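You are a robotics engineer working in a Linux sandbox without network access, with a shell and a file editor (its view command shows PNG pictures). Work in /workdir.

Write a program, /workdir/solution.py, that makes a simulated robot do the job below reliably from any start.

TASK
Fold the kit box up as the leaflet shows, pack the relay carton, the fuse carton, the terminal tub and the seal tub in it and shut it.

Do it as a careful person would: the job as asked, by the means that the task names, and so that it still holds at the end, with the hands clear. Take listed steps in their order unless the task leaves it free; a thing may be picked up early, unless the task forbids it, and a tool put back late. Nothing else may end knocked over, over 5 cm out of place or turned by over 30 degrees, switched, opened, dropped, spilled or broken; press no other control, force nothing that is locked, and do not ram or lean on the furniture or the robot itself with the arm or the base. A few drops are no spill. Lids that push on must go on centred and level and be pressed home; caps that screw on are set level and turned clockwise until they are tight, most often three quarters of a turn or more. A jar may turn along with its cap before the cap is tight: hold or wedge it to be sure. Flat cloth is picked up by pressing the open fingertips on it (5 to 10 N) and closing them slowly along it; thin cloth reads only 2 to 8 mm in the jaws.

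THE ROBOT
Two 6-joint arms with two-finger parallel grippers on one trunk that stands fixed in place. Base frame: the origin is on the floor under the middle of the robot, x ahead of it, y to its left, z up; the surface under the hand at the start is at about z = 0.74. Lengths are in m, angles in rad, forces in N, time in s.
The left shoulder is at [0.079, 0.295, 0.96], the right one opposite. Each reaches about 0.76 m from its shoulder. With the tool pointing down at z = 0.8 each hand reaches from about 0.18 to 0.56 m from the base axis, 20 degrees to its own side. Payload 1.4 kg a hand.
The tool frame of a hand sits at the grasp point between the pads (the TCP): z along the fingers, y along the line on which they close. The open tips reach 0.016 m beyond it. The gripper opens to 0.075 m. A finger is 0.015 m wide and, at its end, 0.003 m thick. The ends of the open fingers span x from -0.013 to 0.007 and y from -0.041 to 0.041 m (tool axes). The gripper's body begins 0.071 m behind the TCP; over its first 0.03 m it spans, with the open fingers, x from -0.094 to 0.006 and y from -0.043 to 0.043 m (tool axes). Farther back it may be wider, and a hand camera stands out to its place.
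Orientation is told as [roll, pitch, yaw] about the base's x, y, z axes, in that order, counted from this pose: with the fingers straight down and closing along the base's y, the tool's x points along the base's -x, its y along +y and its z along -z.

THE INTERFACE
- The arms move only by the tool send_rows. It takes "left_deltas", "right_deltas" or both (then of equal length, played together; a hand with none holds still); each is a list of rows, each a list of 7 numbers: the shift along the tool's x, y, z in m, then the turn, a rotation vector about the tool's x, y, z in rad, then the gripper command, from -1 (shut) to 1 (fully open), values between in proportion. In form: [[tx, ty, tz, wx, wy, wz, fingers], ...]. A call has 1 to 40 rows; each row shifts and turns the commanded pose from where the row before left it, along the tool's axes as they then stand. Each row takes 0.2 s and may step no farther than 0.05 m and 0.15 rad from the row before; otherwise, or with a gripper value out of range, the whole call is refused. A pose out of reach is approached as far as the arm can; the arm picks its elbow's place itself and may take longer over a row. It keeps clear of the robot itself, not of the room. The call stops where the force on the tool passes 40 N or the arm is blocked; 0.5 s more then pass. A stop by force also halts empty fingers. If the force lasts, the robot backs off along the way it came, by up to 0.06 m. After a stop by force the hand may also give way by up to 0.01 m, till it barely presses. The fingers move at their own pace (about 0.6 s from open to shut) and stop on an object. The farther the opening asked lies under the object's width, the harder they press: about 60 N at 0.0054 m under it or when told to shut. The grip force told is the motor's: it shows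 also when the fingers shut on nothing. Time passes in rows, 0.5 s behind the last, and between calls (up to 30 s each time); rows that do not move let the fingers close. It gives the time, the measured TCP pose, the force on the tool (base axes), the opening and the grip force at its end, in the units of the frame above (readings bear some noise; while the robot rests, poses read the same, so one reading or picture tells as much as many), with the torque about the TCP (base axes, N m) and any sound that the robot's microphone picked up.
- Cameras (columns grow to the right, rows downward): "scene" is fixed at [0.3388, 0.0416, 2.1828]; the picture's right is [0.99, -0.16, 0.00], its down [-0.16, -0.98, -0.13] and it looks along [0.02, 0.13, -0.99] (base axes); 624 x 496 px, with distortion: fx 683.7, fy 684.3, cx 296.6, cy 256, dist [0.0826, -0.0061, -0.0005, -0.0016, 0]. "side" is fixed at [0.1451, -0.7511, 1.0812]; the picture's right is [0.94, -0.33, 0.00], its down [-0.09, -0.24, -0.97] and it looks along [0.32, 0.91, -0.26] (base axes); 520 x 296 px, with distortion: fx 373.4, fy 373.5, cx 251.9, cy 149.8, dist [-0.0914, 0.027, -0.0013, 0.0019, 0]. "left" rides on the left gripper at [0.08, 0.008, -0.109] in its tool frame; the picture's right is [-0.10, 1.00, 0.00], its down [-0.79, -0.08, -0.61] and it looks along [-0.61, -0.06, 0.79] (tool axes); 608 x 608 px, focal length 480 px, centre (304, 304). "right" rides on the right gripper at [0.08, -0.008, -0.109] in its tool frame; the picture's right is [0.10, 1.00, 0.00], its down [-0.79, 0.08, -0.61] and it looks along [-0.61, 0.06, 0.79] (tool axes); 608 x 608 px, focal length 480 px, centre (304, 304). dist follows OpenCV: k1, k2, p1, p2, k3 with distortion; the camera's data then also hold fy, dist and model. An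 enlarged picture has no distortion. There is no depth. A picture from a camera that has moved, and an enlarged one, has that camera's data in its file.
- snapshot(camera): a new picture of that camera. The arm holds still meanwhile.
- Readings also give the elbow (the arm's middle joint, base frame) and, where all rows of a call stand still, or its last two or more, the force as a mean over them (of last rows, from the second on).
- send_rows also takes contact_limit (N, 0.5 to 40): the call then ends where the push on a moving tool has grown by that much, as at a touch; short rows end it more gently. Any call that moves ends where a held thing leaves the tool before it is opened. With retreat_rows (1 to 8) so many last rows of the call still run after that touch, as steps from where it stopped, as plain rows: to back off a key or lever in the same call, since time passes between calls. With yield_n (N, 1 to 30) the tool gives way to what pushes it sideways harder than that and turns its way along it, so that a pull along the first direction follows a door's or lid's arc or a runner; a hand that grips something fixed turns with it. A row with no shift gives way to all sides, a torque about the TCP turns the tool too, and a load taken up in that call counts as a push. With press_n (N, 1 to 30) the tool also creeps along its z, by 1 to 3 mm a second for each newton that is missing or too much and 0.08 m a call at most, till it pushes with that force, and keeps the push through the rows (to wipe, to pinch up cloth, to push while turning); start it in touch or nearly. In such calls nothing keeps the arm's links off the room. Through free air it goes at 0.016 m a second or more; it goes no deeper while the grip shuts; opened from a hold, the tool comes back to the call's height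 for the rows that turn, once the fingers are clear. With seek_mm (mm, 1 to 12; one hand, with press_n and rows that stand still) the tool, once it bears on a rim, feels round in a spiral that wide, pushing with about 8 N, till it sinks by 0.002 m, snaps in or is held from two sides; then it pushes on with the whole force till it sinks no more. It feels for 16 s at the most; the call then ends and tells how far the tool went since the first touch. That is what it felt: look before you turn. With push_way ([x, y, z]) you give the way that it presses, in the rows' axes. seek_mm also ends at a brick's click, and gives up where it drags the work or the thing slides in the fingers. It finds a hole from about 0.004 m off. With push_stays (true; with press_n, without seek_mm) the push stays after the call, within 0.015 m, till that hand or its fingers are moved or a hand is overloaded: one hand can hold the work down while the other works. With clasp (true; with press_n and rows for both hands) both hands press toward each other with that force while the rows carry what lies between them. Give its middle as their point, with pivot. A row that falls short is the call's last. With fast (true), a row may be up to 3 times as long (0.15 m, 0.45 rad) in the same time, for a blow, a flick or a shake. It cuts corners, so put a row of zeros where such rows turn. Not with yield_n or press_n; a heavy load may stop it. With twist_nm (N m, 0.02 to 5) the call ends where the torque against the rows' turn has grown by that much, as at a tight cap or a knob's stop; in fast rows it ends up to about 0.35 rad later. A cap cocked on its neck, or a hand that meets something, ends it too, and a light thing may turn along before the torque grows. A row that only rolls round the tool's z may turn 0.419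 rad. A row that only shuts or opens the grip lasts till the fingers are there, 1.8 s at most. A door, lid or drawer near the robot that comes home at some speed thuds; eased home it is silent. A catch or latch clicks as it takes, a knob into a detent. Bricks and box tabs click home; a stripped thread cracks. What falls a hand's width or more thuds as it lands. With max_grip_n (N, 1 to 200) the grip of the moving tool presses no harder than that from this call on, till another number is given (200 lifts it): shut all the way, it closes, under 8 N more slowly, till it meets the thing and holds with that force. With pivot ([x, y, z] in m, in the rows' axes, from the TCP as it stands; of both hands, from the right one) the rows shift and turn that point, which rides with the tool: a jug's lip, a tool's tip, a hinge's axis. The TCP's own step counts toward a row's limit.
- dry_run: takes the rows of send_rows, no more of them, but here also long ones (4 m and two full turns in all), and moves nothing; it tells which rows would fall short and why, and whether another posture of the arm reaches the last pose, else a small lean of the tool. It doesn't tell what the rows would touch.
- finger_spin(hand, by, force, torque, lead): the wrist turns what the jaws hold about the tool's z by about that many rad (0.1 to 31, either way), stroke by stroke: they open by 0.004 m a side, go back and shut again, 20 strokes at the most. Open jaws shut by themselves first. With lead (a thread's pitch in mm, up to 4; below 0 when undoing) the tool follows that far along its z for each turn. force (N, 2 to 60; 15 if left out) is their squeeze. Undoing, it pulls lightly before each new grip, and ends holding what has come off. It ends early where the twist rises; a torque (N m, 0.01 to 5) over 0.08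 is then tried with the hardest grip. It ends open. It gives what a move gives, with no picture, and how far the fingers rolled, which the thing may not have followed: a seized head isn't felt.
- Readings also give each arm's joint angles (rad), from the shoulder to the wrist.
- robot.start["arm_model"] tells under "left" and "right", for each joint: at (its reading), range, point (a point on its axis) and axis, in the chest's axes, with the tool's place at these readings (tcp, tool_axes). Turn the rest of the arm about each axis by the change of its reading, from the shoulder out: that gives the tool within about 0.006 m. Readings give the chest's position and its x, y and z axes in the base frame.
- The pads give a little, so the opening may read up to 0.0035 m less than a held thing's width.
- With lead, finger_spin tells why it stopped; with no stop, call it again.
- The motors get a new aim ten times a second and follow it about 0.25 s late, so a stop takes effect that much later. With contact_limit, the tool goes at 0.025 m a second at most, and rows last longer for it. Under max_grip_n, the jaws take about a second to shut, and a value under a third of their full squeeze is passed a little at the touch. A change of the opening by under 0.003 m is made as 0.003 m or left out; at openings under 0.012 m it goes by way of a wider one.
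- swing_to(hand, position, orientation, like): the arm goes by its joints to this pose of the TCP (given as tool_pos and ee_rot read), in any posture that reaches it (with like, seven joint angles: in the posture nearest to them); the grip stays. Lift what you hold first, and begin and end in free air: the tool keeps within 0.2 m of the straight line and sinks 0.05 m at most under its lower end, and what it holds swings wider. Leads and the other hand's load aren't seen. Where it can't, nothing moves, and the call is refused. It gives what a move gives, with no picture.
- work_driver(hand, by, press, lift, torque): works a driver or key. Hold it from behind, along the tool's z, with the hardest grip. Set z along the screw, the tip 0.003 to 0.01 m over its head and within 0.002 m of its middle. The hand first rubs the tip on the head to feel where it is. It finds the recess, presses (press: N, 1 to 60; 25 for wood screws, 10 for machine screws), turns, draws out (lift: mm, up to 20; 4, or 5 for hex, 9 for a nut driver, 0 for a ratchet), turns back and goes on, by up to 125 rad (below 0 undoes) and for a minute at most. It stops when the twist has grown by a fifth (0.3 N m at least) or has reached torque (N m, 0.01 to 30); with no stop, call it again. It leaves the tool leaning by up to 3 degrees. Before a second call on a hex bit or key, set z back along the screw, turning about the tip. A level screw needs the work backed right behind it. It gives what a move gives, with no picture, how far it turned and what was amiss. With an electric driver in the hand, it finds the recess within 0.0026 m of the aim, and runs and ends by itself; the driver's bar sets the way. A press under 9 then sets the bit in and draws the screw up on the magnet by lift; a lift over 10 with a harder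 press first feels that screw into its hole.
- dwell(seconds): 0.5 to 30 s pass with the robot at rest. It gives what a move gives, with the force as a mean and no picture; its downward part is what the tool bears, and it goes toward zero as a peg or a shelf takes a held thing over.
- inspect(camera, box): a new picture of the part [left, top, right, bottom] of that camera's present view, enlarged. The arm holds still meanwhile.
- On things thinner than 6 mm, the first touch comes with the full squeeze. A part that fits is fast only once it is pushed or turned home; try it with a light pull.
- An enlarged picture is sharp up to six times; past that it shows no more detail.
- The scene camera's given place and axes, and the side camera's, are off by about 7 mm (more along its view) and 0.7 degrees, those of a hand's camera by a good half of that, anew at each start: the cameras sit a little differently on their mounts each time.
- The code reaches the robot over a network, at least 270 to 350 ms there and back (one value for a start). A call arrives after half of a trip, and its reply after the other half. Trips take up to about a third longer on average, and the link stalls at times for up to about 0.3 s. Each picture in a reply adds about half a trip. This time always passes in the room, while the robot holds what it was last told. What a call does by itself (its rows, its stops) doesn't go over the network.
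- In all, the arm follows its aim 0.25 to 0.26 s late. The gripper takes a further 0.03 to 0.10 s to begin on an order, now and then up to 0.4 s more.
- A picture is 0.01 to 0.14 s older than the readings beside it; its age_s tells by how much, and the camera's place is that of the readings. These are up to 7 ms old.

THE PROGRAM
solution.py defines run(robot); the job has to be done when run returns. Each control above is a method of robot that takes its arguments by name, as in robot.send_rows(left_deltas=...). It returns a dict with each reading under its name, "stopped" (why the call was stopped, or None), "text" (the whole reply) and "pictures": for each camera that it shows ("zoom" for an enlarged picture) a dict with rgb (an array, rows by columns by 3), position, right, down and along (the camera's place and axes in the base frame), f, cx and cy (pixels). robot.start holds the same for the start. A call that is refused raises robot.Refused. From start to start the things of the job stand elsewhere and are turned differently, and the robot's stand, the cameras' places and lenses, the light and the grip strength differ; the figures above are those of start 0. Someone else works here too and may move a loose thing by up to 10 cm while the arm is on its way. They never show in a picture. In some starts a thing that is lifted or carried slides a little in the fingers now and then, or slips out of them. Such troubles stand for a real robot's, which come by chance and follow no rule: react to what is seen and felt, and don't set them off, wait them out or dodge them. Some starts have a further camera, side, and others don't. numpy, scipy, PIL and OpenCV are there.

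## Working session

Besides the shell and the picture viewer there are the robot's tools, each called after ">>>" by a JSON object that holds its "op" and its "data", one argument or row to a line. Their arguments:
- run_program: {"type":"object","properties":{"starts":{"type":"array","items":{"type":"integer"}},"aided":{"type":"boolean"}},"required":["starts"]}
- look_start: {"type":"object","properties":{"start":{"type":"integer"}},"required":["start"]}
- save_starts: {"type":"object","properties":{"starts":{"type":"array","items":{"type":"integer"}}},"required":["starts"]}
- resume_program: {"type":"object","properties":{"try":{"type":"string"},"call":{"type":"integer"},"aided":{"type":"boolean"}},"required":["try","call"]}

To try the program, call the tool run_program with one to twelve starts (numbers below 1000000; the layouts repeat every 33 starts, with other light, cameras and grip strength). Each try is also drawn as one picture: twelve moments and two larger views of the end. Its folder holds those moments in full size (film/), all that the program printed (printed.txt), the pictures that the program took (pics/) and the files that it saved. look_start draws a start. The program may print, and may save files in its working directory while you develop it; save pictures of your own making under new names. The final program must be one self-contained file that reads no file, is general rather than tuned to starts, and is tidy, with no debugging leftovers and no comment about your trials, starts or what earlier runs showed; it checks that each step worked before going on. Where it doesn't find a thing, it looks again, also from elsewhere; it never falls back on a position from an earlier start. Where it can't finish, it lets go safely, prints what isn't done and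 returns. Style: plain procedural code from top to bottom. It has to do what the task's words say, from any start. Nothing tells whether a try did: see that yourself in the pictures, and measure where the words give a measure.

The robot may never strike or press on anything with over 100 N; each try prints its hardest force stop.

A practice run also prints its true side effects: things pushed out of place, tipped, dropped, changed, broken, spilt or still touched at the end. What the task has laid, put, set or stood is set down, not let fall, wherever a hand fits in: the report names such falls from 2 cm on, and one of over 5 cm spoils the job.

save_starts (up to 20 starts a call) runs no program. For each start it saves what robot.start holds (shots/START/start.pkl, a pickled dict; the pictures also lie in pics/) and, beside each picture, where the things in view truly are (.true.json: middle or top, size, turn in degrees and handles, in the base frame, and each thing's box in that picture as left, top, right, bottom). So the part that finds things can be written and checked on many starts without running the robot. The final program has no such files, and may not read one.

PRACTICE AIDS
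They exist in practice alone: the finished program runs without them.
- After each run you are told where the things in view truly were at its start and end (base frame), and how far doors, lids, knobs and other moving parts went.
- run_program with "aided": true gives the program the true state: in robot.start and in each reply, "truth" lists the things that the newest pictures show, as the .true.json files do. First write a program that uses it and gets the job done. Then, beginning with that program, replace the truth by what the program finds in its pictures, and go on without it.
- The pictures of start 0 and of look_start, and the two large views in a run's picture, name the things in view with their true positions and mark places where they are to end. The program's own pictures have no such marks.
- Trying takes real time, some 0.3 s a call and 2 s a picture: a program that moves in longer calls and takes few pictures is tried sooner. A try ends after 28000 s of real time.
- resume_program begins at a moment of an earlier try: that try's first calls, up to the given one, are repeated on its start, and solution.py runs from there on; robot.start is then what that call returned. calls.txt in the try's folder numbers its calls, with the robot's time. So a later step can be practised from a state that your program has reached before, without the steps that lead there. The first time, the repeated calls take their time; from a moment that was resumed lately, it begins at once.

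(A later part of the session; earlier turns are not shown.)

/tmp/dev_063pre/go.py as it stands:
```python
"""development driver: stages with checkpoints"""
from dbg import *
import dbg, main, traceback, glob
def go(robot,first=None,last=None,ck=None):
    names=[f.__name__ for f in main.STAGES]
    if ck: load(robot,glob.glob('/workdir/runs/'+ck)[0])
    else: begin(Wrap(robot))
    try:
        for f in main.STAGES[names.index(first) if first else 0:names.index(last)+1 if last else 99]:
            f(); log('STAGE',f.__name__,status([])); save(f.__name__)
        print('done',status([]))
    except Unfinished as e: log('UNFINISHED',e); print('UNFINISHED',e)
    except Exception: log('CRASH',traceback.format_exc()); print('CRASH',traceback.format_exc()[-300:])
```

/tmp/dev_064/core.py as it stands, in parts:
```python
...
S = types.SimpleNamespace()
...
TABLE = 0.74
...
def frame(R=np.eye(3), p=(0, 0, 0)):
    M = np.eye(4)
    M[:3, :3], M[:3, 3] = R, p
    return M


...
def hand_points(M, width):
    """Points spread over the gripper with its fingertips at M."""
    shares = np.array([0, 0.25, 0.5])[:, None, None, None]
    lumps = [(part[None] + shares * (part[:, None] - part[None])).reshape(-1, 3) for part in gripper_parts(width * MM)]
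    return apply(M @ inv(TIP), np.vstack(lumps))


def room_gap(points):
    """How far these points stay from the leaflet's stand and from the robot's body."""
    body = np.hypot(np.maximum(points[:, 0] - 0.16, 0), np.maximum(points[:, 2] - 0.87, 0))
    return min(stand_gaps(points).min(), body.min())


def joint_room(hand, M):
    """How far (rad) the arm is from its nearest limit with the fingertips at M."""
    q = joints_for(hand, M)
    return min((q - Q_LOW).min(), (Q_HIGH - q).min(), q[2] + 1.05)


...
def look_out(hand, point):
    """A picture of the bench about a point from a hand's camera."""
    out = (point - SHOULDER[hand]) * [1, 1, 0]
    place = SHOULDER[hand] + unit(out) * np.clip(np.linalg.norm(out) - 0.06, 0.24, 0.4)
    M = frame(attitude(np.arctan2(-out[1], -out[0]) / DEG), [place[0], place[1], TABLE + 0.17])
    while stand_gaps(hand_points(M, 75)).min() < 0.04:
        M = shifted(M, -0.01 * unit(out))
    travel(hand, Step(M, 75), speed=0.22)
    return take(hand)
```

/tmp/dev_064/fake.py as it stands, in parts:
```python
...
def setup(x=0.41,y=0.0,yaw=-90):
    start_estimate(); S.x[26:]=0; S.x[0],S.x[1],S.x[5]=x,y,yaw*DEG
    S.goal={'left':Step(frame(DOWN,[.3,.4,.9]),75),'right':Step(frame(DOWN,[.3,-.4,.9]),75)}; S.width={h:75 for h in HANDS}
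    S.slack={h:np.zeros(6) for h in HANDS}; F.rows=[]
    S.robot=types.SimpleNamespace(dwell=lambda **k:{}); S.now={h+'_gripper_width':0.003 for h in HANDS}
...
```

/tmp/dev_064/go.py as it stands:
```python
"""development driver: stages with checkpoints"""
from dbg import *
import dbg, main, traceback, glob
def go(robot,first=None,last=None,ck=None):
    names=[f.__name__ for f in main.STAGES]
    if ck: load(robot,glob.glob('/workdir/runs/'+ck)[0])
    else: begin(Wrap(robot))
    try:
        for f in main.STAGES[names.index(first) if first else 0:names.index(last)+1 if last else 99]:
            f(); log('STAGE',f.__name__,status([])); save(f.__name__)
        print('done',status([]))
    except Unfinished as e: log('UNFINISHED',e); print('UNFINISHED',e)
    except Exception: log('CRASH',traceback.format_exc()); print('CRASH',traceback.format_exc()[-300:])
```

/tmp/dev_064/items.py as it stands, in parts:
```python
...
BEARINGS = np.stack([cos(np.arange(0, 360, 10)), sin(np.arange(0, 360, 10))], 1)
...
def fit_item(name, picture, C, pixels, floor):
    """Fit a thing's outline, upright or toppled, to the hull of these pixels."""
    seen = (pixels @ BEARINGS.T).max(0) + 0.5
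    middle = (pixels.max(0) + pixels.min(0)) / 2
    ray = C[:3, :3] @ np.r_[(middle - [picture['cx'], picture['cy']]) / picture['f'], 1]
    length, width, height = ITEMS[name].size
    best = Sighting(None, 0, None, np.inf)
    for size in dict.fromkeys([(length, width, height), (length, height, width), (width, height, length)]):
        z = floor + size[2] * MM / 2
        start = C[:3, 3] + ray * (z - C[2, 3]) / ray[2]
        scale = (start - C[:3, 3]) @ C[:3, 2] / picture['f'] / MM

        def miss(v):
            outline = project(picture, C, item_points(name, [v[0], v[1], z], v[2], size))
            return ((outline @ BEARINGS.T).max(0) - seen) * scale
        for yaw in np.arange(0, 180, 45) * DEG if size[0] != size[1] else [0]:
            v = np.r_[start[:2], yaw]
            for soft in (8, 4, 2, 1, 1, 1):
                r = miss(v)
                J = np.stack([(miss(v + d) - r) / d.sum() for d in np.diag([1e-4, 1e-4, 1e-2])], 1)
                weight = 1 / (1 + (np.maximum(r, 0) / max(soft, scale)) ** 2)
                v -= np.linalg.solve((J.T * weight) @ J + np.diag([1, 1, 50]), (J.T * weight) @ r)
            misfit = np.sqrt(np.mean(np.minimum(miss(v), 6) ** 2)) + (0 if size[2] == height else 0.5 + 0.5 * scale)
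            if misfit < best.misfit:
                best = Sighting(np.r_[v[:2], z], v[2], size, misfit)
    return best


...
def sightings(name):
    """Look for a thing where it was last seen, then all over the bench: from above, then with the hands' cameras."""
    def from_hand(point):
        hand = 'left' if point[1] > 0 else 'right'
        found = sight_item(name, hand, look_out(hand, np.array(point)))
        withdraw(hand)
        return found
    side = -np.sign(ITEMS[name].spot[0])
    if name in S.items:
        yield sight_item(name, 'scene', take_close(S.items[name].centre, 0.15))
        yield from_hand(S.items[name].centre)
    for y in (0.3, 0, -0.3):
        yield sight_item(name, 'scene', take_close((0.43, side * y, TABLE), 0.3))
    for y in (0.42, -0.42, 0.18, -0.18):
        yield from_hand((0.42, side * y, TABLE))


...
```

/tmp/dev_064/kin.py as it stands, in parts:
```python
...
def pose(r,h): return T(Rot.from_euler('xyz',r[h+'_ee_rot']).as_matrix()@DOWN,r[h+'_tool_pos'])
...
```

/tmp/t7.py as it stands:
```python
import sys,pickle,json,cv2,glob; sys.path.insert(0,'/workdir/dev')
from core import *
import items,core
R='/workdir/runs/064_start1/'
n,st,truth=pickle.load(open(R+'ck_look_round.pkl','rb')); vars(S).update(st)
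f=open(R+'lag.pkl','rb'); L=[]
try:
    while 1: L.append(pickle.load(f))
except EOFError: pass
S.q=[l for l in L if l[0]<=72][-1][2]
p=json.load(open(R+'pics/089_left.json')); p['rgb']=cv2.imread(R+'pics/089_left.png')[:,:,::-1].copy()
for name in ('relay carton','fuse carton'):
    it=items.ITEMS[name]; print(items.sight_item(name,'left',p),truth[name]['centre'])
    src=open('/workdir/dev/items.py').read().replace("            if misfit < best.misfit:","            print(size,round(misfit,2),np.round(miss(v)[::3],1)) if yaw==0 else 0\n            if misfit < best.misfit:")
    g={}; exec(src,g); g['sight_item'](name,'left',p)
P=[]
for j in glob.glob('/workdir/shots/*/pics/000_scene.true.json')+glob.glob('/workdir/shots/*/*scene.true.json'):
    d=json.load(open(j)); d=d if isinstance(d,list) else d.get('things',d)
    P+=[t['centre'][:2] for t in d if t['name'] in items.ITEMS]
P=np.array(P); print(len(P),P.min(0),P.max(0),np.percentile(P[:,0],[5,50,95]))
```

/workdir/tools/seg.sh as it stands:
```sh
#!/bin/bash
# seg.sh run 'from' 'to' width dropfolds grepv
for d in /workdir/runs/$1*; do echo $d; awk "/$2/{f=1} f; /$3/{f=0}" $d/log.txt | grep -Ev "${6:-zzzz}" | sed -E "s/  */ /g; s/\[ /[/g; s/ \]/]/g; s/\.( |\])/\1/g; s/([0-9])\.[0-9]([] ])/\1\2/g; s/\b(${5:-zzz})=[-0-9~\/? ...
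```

```bash
cd /workdir; python3 - <<'E'
p='dev/items.py'; s=open(p).read()
s=s.replace("return ((outline @ BEARINGS.T).max(0) - seen) * scale","return ((outline @ BEARINGS.T).max(0) - seen) * scale - 0.6")
s=s.replace("(0 if size[2] == height else 0.5 + 0.5 * scale)","(0 if size[2] == height else 1.2 + 0.5 * scale)")
s=s.replace("""    for y in (0.42, -0.42, 0.18, -0.18):
        yield from_hand((0.42, side * y, TABLE))
""","""    for x, y in ((0.28, 0.34), (0.42, 0.44), (0.44, 0.18), (0.28, 0.12)):
        yield from_hand((x, side * y, TABLE))
        yield from_hand((x, -side * y, TABLE))
""")
open(p,'w').write(s)
p='dev/core.py'; s=open(p).read()
s=s.replace("np.clip(np.linalg.norm(out) - 0.06, 0.24, 0.4)","np.clip(np.linalg.norm(out) - 0.04, 0.2, 0.4)")
open(p,'w').write(s)
E
python3 /tmp/t7.py | head -2; python3 - <<'E'
import sys; sys.path.insert(0,'/workdir/dev')
from fake import *
setup(); S.stand=frame(p=(9,0,TABLE))
core.travel=lambda h,g,**k: print(h,g.pose[:3,3]*1000,'%.2f'%joint_room(h,g.pose),'%.3f'%room_gap(hand_points(g.pose,75))); core.take=lambda h:None
for x,y in ((0.28, 0.34), (0.42, 0.44), (0.44, 0.18), (0.28, 0.12),(0.23,0.3)): look_out('left',np.array([x,y,TABLE]))
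E
tools/seg.sh 064_start26 'STAGE close_front' 'STAGE close_box' 175 'rbe|rside|rfe|lside|lfe|lbe|front|top|inner' 'TEXT..[^h]|stand_by|lift_hand|travel|ITEM|pick|put|settle|Grasp|CHECKP|wait' | sed -E 's/ F\[[^]]*\]//g' | head -100
```

```text
Sighting(centre=array([0.37359943, 0.15746991, 0.756     ]), yaw=np.float64(0.6210023342664963), size=(46, 34, 30), misfit=np.float64(0.7795104444460932)) [0.379, 0.165, 0.755]
(46, 34, 30) 1.26 [ 0.4 -0.7  0.9 -0.3  1.3  2.1 -1.7  0.5  1.6 -0.7  0.5  1.3]
left [257. 336. 910.] 0.43 0.093
left [383. 426. 910.] 0.32 0.207
left [402. 192. 910.] 0.29 0.219
left [249. 145. 910.] 0.43 0.071
left [260. 300. 910.] 0.43 0.102
/workdir/runs/064_start26
[366] STAGE close_front | (448 -65 742 y-87 t0)
[366] BEGIN raising the lid | (448 -65 742 y-87 t0) t839 real 1028
[367] raise_lid L[-86 5 55] e[1 0 0] w30 | (448 -65 742 y-87 t0)
[368] look left True fit 0.85 n273 r5 c0 [1 -0 0] box [452 -68] -86 (448 -65 742 y-87 t0) 
[369] raise_lid L[-86 3 21] e[0 -1 -0] w30 | (448 -65 742 y-87 t0)
[371] raise_lid L[-87 2 54] e[-0 -2 -2] w2 | (448 -64 774 y-87 t1)
[372] shift_box L[-89 2 53] e[-2 -2 -3] w2 | (430 -38 774 y-94 t1)
[373] raise_lid R[95 168 5] e[-0 0 3] w0 | (430 -38 774 y-94 t1)
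[374] raise_lid L[-87 5 29] e[-0 0 3] w2 | back=6 lid=2 rwing=3 (433 -40 753 y-94 t2)
[376] raise_lid L[-87 5 70] e[-0 0 0] w30 | rwing=2 (433 -36 749 y-93 t5)
[377] hold_floor L[-33 -11 18] e[-1 0 0] w1 | rwing=2 (433 -36 749 y-93 t5)
[378] hold_floor L[-33 -20 -0] e[-1 -8 -3] w0 | back=8 rwing=4 (434 -35 741 y-92 t0)
[379] raise_lid R[100 61 119] e[4 -1 -10] w0 | back=91 lid=14 rwing=5 (434 -35 741 y-92 t0)
[380] raise_lid R[95 15 111] e[-1 -0 0] w0 | back=91 lid=44 rwing=8 (434 -35 741 y-92 t0)
[382] raise_lid R[137 144 74] e[-3 -2 -0] w0 | back=48 rwing=2 (434 -35 741 y-92 t0)
[387] look scene True fit 0.80 n361 r20 c0 box [437 -38] -91 (434 -35 741 y-92 t0) back=48/? lid=23/?
[387] BEGIN moving the box | rwing=2 (434 -35 741 y-92 t0) t899 real 1104
[389] look right True fit 0.95 n207 r5 c0 [0 0 0] box [437 -38] -91 (434 -35 741 y-92 t0) back=48/48 lid=24/?
[390] move_by_wall R[84 2 22] e[-2 -2 0] w30 | back=48 rwing=2 (434 -35 741 y-92 t0)
[392] move_by_wall R[85 1 28] e[-1 -3 -1] w2 | back=48 rwing=2 (432 -33 746 y-92 t1)
[393] shift_box R[84 1 28] e[-2 -3 -1] w2 | back=46 (424 5 745 y-92 t1)
[394] move_by_wall R[85 4 24] e[-1 -0 1] w2 | back=46 (426 6 742 y-92 t1)
[396] move_by_wall R[85 3 84] e[-1 -1 -0] w30 | rwing=2 (426 6 742 y-92 t0)
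[401] look scene True fit 0.64 n444 r40 c210 box [429 3] -91 (426 6 742 y-92 t0) back=46/? lid=22/?
[401] STAGE stand_lid | rwing=2 (426 6 742 y-92 t0)
[401] BEGIN folding the wings and the flap | rwing=2 (426 6 742 y-92 t0) t918 real 1129
[402] hold_floor L[-31 -12 18] e[0 -0 -0] w1 | back=46 (426 6 742 y-92 t0)
[403] look left True fit 0.83 n380 r5 c0 [-0 0 0] box [429 3] -91 (426 6 742 y-92 t0) back=46/46 lid=23/?
[404] hold_floor L[-35 -20 -0] e[-3 -8 -3] w0 | back=46 (426 6 741 y-92 t0)
[405] take_lid R[92 135 164] e[-4 -1 0] w60 | back=46 rwing=2 flap=-1 (426 6 741 y-92 t0)
[406] look right True fit 0.81 n228 r5 c0 [-0 -0 -0] box [428 3] -91 (426 6 741 y-92 t0) back=45/46 lid=23/?
[407] take_lid R[48 98 145] e[-3 -0 -1] w16 | back=58 lid=24 rwing=1 (426 6 741 y-92 t0)
[410] fold_wings_and_flap L[-173 1 99] e[-3 1 -0] w0 | back=59 lid=26 rwing=1 (426 7 742 y-92 t0)
[411] fold_wing L[-100 96 103] e[-0 0 -0] w14 | back=59 lid=26 rwing=1 (426 8 742 y-92 t0)
[414] fold_wing L[-78 77 102] e[-3 -1 -2] w2 | back=59 lid=26 rwing=1 lwing=113 (425 8 742 y-92 t0)
[415] fold_wing L[-92 77 101] e[-2 -2 -2] w2 | back=59 lid=26 rwing=1 lwing=65 (425 8 742 y-92 t0)
[417] fold_wing L[-105 90 88] e[-1 -1 -3] w39 | back=59 lid=26 rwing=1 lwing=64 (425 8 742 y-92 t0)
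[421] fold_wing L[-87 95 89] e[-8 4 -2] w39 | back=59 lid=26 rwing=1 lwing=87 (421 6 742 y-92 t0)
[422] fold_wing L[-61 87 84] e[-9 -1 -7] w14 | back=57 lid=28 rwing=1 lwing=154 (422 3 742 y-92 t0)
[424] fold_wing L[-134 84 90] e[-2 -0 -1] w56 | back=57 lid=28 rwing=1 lwing=90 (422 3 742 y-93 t0)
[425] hand_over_flap L[-53 98 146] e[-1 -0 -0] w14 | back=57 lid=28 rwing=1 lwing=90 (422 4 742 y-93 t0)
[428] hand_over_flap R[105 99 183] e[-3 -1 -3] w30 | back=57 lid=28 rwing=1 lwing=90 (424 3 742 y-92 t0)
[429] fold_wing R[93 91 101] e[-6 -3 -2] w14 | back=57 lid=28 rwing=1 lwing=90 (424 3 742 y-92 t0)
[432] fold_wing R[84 79 101] e[9 -0 -2] w2 | back=58 lid=27 rwing=113 lwing=90 (421 2 743 y-94 t1)
[433] fold_wing R[91 78 101] e[1 -1 -3] w2 | back=58 lid=28 rwing=64 lwing=90 (420 3 743 y-93 t1)
[435] fold_wing R[100 90 93] e[-3 -1 1] w39 | back=58 lid=28 rwing=64 lwing=90 (421 2 742 y-92 t1)
[438] fold_wing R[80 89 87] e[1 -1 -4] w39 | back=56 lid=29 rwing=102 lwing=90 (423 6 742 y-92 t0)
[439] fold_wing R[59 89 85] e[7 0 -6] w14 | back=56 lid=29 rwing=156 lwing=90 (423 8 742 y-92 t0)
[441] fold_wing R[128 83 91] e[-3 -0 -0] w56 | back=55 lid=30 rwing=92 lwing=90 (423 7 742 y-92 t0)
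[442] hand_over_flap R[47 97 182] e[-2 -3 -2] w14 | back=56 lid=29 rwing=92 lwing=90 (423 7 742 y-91 t0)
[445] hand_over_flap L[-110 101 186] e[-1 -0 -0] w30 | back=56 lid=29 rwing=92 lwing=90 flap=2 (422 6 742 y-92 t0)
[446] fold_wings_and_flap L[-170 -0 119] e[-0 -0 -0] w0 | back=56 lid=28 rwing=92 lwing=90 flap=2 (422 6 742 y-92 t0)
[447] hold_floor L[-37 -12 16] e[-1 -0 -1] w0 | back=56 lid=28 rwing=92 flap=2 (422 6 742 y-92 t0)
[448] hold_floor L[-40 -20 -1] e[-4 -8 -4] w0 | back=58 lid=26 rwing=92 flap=2 (422 6 742 y-92 t0)
[449] fold_flap R[49 173 111] e[-0 -0 0] w2 | back=24 lid=21 rwing=92 flap=116 (422 7 741 y-92 t0)
[451] fold_flap R[50 133 156] e[0 -1 -2] w2 | back=44 lid=21 rwing=92 flap=69 (422 7 741 y-92 t0)
[453] fold_flap R[79 108 186] e[-3 -1 0] w18 | back=44 rwing=92 flap=68 (422 7 741 y-92 t0)
[458] look scene True fit 0.61 n397 r40 c182 box [426 3] -91 (422 7 742 y-92 t0) back=43/? lid=22/? rwing=93/92 lwing=91/90 flap=67/?
[458] STAGE fold_lid | rwing=92 lwing=90 (422 7 742 y-92 t0)
[461] look scene True fit 0.66 n393 r40 c240 box [427 3] -91 (422 7 742 y-92 t0) back=41/? lid=25/? rwing=92/92 lwing=90/? flap=64/?
[469] look scene True fit 0.63 n394 r40 c240 box [425 3] -91 (422 7 742 y-92 t0) back=41/? lid=25/? rwing=94/92 lwing=90/? flap=62/?
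[482] look left True fit 0.87 n423 r8 c0 [-0 0 0] box [426 3] -91 (422 7 742 y-92 t0) back=41/44 lid=25/21 rwing=94/? lwing=90/90 flap=62/?
[487] look scene True fit 0.62 n394 r40 c195 box [425 3] -91 (422 7 741 y-92 t0) back=41/? lid=25/? rwing=94/92 lwing=90/? flap=60/?
[500] look left True fit 0.93 n365 r5 c0 [-0 -0 0] box [426 3] -91 (422 7 741 y-92 t0) back=43/44 lid=22/? rwing=95/? lwing=90/? flap=60/?
[505] look scene True fit 0.59 n397 r40 c210 box [427 3] -91 (422 7 741 y-92 t0) back=42/? lid=23/? rwing=93/92 lwing=90/? flap=59/?
[519] look right True fit 0.89 n436 r7 c0 [0 1 1] box [426 3] -91 (422 7 741 y-92 t0) back=42/44 lid=23/21 rwing=93/92 lwing=90/? flap=59/?
[524] look scene True fit 0.67 n396 r40 c240 box [426 3] -91 (422 7 741 y-92 t0) back=41/? lid=24/? rwing=92/92 lwing=90/? flap=57/?
[538] look right True fit 0.59 n293 r6 c0 [-0 0 0] box [426 3] -91 (422 7 741 y-92 t0) back=42/44 lid=23/? rwing=92/? lwing=91/? flap=57/?
[543] look scene True fit 0.73 n392 r40 c240 box [426 3] -91 (422 7 741 y-92 t0) back=42/? lid=23/? rwing=93/92 lwing=90/? flap=56/?
[547] STAGE pack_all | rwing=92 (422 7 741 y-92 t0)
[550] shut_lid L[-46 -63 60] e[-1 -0 0] w35 R[59 150 91] e[-0 -0 2] w0 | lid=21 rwing=92 flap=68 (423 7 741 y-91 t0)
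[551] look left True fit 0.89 n360 r7 c0 [0 1 1] box [425 2] -91 (423 7 741 y-91 t0) back=42/? lid=23/21 rwing=94/92 lwing=90/? flap=56/68
[552] shut_lid L[-46 -62 32] e[-1 0 0] w35 | lid=21 rwing=92 flap=68 (423 7 741 y-91 t0)
[554] shut_lid R[58 43 114] e[-1 -3 -1] w0 | lid=31 rwing=92 lwing=90 flap=68 (422 8 741 y-91 t0)
[556] shut_lid L[-46 -115 59] e[-1 -0 -0] w30 | back=86 lid=31 rwing=92 flap=68 (422 8 741 y-91 t0)
[557] shut_lid R[59 0 86] e[-0 -4 -2] w0 | lid=60 rwing=92 flap=68 (419 6 741 y-93 t0)
[559] shut_lid L[-23 -33 102] e[-3 2 0] w47 | lid=58 rwing=92 lwing=90 flap=68 (419 6 741 y-93 t0)
[560] shut_lid L[-24 -43 84] e[-4 -2 -3] w44 | lid=64 rwing=92 lwing=90 flap=70 (419 6 741 y-93 t0)
[561] shut_lid R[-11 87 13] e[-3 -0 3] w0 | back=90 lid=64 lwing=90 flap=70 (419 6 741 y-93 t0)
[562] shut_lid R[-10 74 9] e[-2 -0 -0] w0 | back=90 lid=64 lwing=90 flap=70 (419 6 741 y-93 t0)
[563] shut_lid L[-25 -39 56] e[-5 3 0] w30 R[-9 72 9] e[-1 -2 -0] w0 | back=86 lid=85 lwing=90 flap=110 (419 6 742 y-94 t0)
[564] shut_lid L[-26 -43 46] e[-6 3 -0] w32 R[-9 74 13] e[-1 -1 3] w0 | back=87 lid=93 lwing=90 flap=86 (418 6 741 y-94 t0)
[566] shut_lid L[-21 -36 85] e[-1 0 -2] w32 R[57 88 57] e[-2 -3 -2] w0 | back=87 lid=93 rwing=91 lwing=90 flap=86 (418 6 741 y-94 t0)
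[569] look scene True fit 0.56 n312 r40 c255 box [422 2] -93 (418 6 741 y-94 t0) back=88/? lid=92/? rwing=94/91 lwing=90/90 flap=86/86
[569] STAGE close_box | rwing=91 lwing=90 flap=86 (418 6 741 y-94 t0)
```

```bash
cd /workdir; ls; wc -l dev/*.py; cat solution.py; ls -d runs/* 2>/dev/null | tail -5
```

```text
dev
pics
runs
shots
solution.py
start0
tools
view
    83 dev/box.py
    29 dev/clash.py
   909 dev/core.py
   105 dev/dbg.py
    23 dev/exp.py
    78 dev/fake.py
    25 dev/go.py
   266 dev/items.py
    48 dev/kin.py
    99 dev/main.py
   185 dev/moves.py
   474 dev/steps.py
  2324 total
import sys; sys.path.insert(0,'/workdir/dev')
from go import *
def run(robot): go(robot,'close_front')
runs/064_start3
runs/064_start9
runs/065_start2
runs/066_start2
runs/067_start2
```

```bash
cd /workdir; cat dev/main.py; cat dev/go.py
```

```text
import core
from core import *
from steps import *
from items import *
from moves import *

# ---------------------------------------------------------------- the job


def attempt(what, action, done, *doubtful):
    """Do a step, and again if need be, until the box is seen to be as it should."""
    for _ in range(3):
        if done():
            return
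        core.trace('BEGIN ' + what)  #dev
        try:
            action()
        except Lost:
            core.trace('LOST')  #dev
        for hand in HANDS:
            stand_by(hand)
        locate(*doubtful)
    if not done():
        raise Unfinished(what)


def bring_to(part):
    place = best_place(part)
    attempt('moving the box', lambda: move_by_wall(place), lambda: is_at(place, 0.018, 5))


def look_round():
    withdraw(*HANDS)
    survey(take('scene'))
    search_box(180)
    locate()
    for hand in HANDS:
        calibrate(hand, 4)
    locate()
    survey(take('scene'))


def make_ready():
    lay_out()
    for hand in HANDS:
        calibrate(hand, 3)
    for hand in HANDS:
        travel(hand, step(hand, (170, 0, 85), (-90, 0, 15)))


def fold_sides():
    for hand in ('right', 'left'):
        side = hand[0] + 'side'
        attempt('raising the %s wall' % hand, lambda: raise_side(hand), lambda: fold(side) > 76, side)
    for hand in HANDS:
        attempt('turning the %s ears in' % hand, lambda: turn_ears(hand), lambda: min(fold(hand[0] + 'fe'), fold(hand[0] + 'be')) > 72)


def close_front():
    def lift_and_roll():
        bring_to('front')
        attempt('raising the front wall', raise_front, lambda: fold('front') > 17)
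        bring_to('front')
        fold_front()
    attempt('rolling the front wall', lift_and_roll, lambda: 'click' in S.heard and fold('front') > 80, 'front', 'top', 'inner')


def stand_lid():
    attempt('raising the lid', lambda: raise_lid(best_place('lid')), lambda: fold('back') + fold('lid') > 55, 'back')
    bring_to('wings')


def fold_lid():
    attempt('folding the wings and the flap', fold_wings_and_flap, lambda: fold('flap') > 40, 'rwing', 'lwing', 'flap')


def pack_all():
    withdraw(*HANDS)
    for _ in range(14):
        locate()
        missing = [name for name in ITEMS if not (find_item(name) and packed(name))]
        if not missing:
            return
        pack(missing[0])
    raise Unfinished('packing the ' + ' and the '.join(missing))


def close_box():
    for hand in HANDS:
        travel(hand, step(hand, (170, 0, 85), (-90, 0, 15)))
    shut_lid()
    withdraw(*HANDS)
    expect('back', 88, 3)
    expect('lid', 92, 4)
    expect('flap', 86, 5)
    locate()


STAGES = [look_round, make_ready, fold_sides, close_front, stand_lid, fold_lid, pack_all, close_box]
"""development driver: stages with checkpoints"""
from dbg import *
import dbg, main, traceback, glob, subprocess
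def find_ck(robot):
    t=robot.start['clock']
    out=subprocess.run('grep -H CHECKPOINT /workdir/runs/0[6-9]*/log.txt /workdir/runs/[1-9]*/log.txt',shell=True,capture_output=True,text=True).stdout
    best=None
    for l in out.splitlines():
        w=l.split(); 
        if abs(float(w[w.index('clock')+1])-t)<4:
            p=os.path.dirname(l.split(':')[0])+'/ck_%s.pkl'%w[2]; st=pickle.load(open(p,'rb'))[1]
            if 'left_tool_pos' not in robot.start or np.allclose(st['now']['left_tool_pos'],robot.start['left_tool_pos'],atol=1e-3): best=p,w[2]
    return best
def go(robot,last=None,first=None,ck=None):
    names=[f.__name__ for f in main.STAGES]; k=0
    if ck: load(robot,glob.glob('/workdir/runs/'+ck)[0]); k=names.index(first)
    elif robot.start['clock']>1:
        p,name=find_ck(robot); load(robot,p); k=names.index(first or name)+(first is None); log('FROM',p)
    else: begin(Wrap(robot))
    try:
        for f in main.STAGES[k:names.index(last)+1 if last else 99]:
            f(); log('STAGE',f.__name__,status([])); save(f.__name__)
        print('done',status([]))
    except Unfinished as e: log('UNFINISHED',e); print('UNFINISHED',e)
    except Exception: log('CRASH',traceback.format_exc()); print('CRASH',traceback.format_exc()[-300:])
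```

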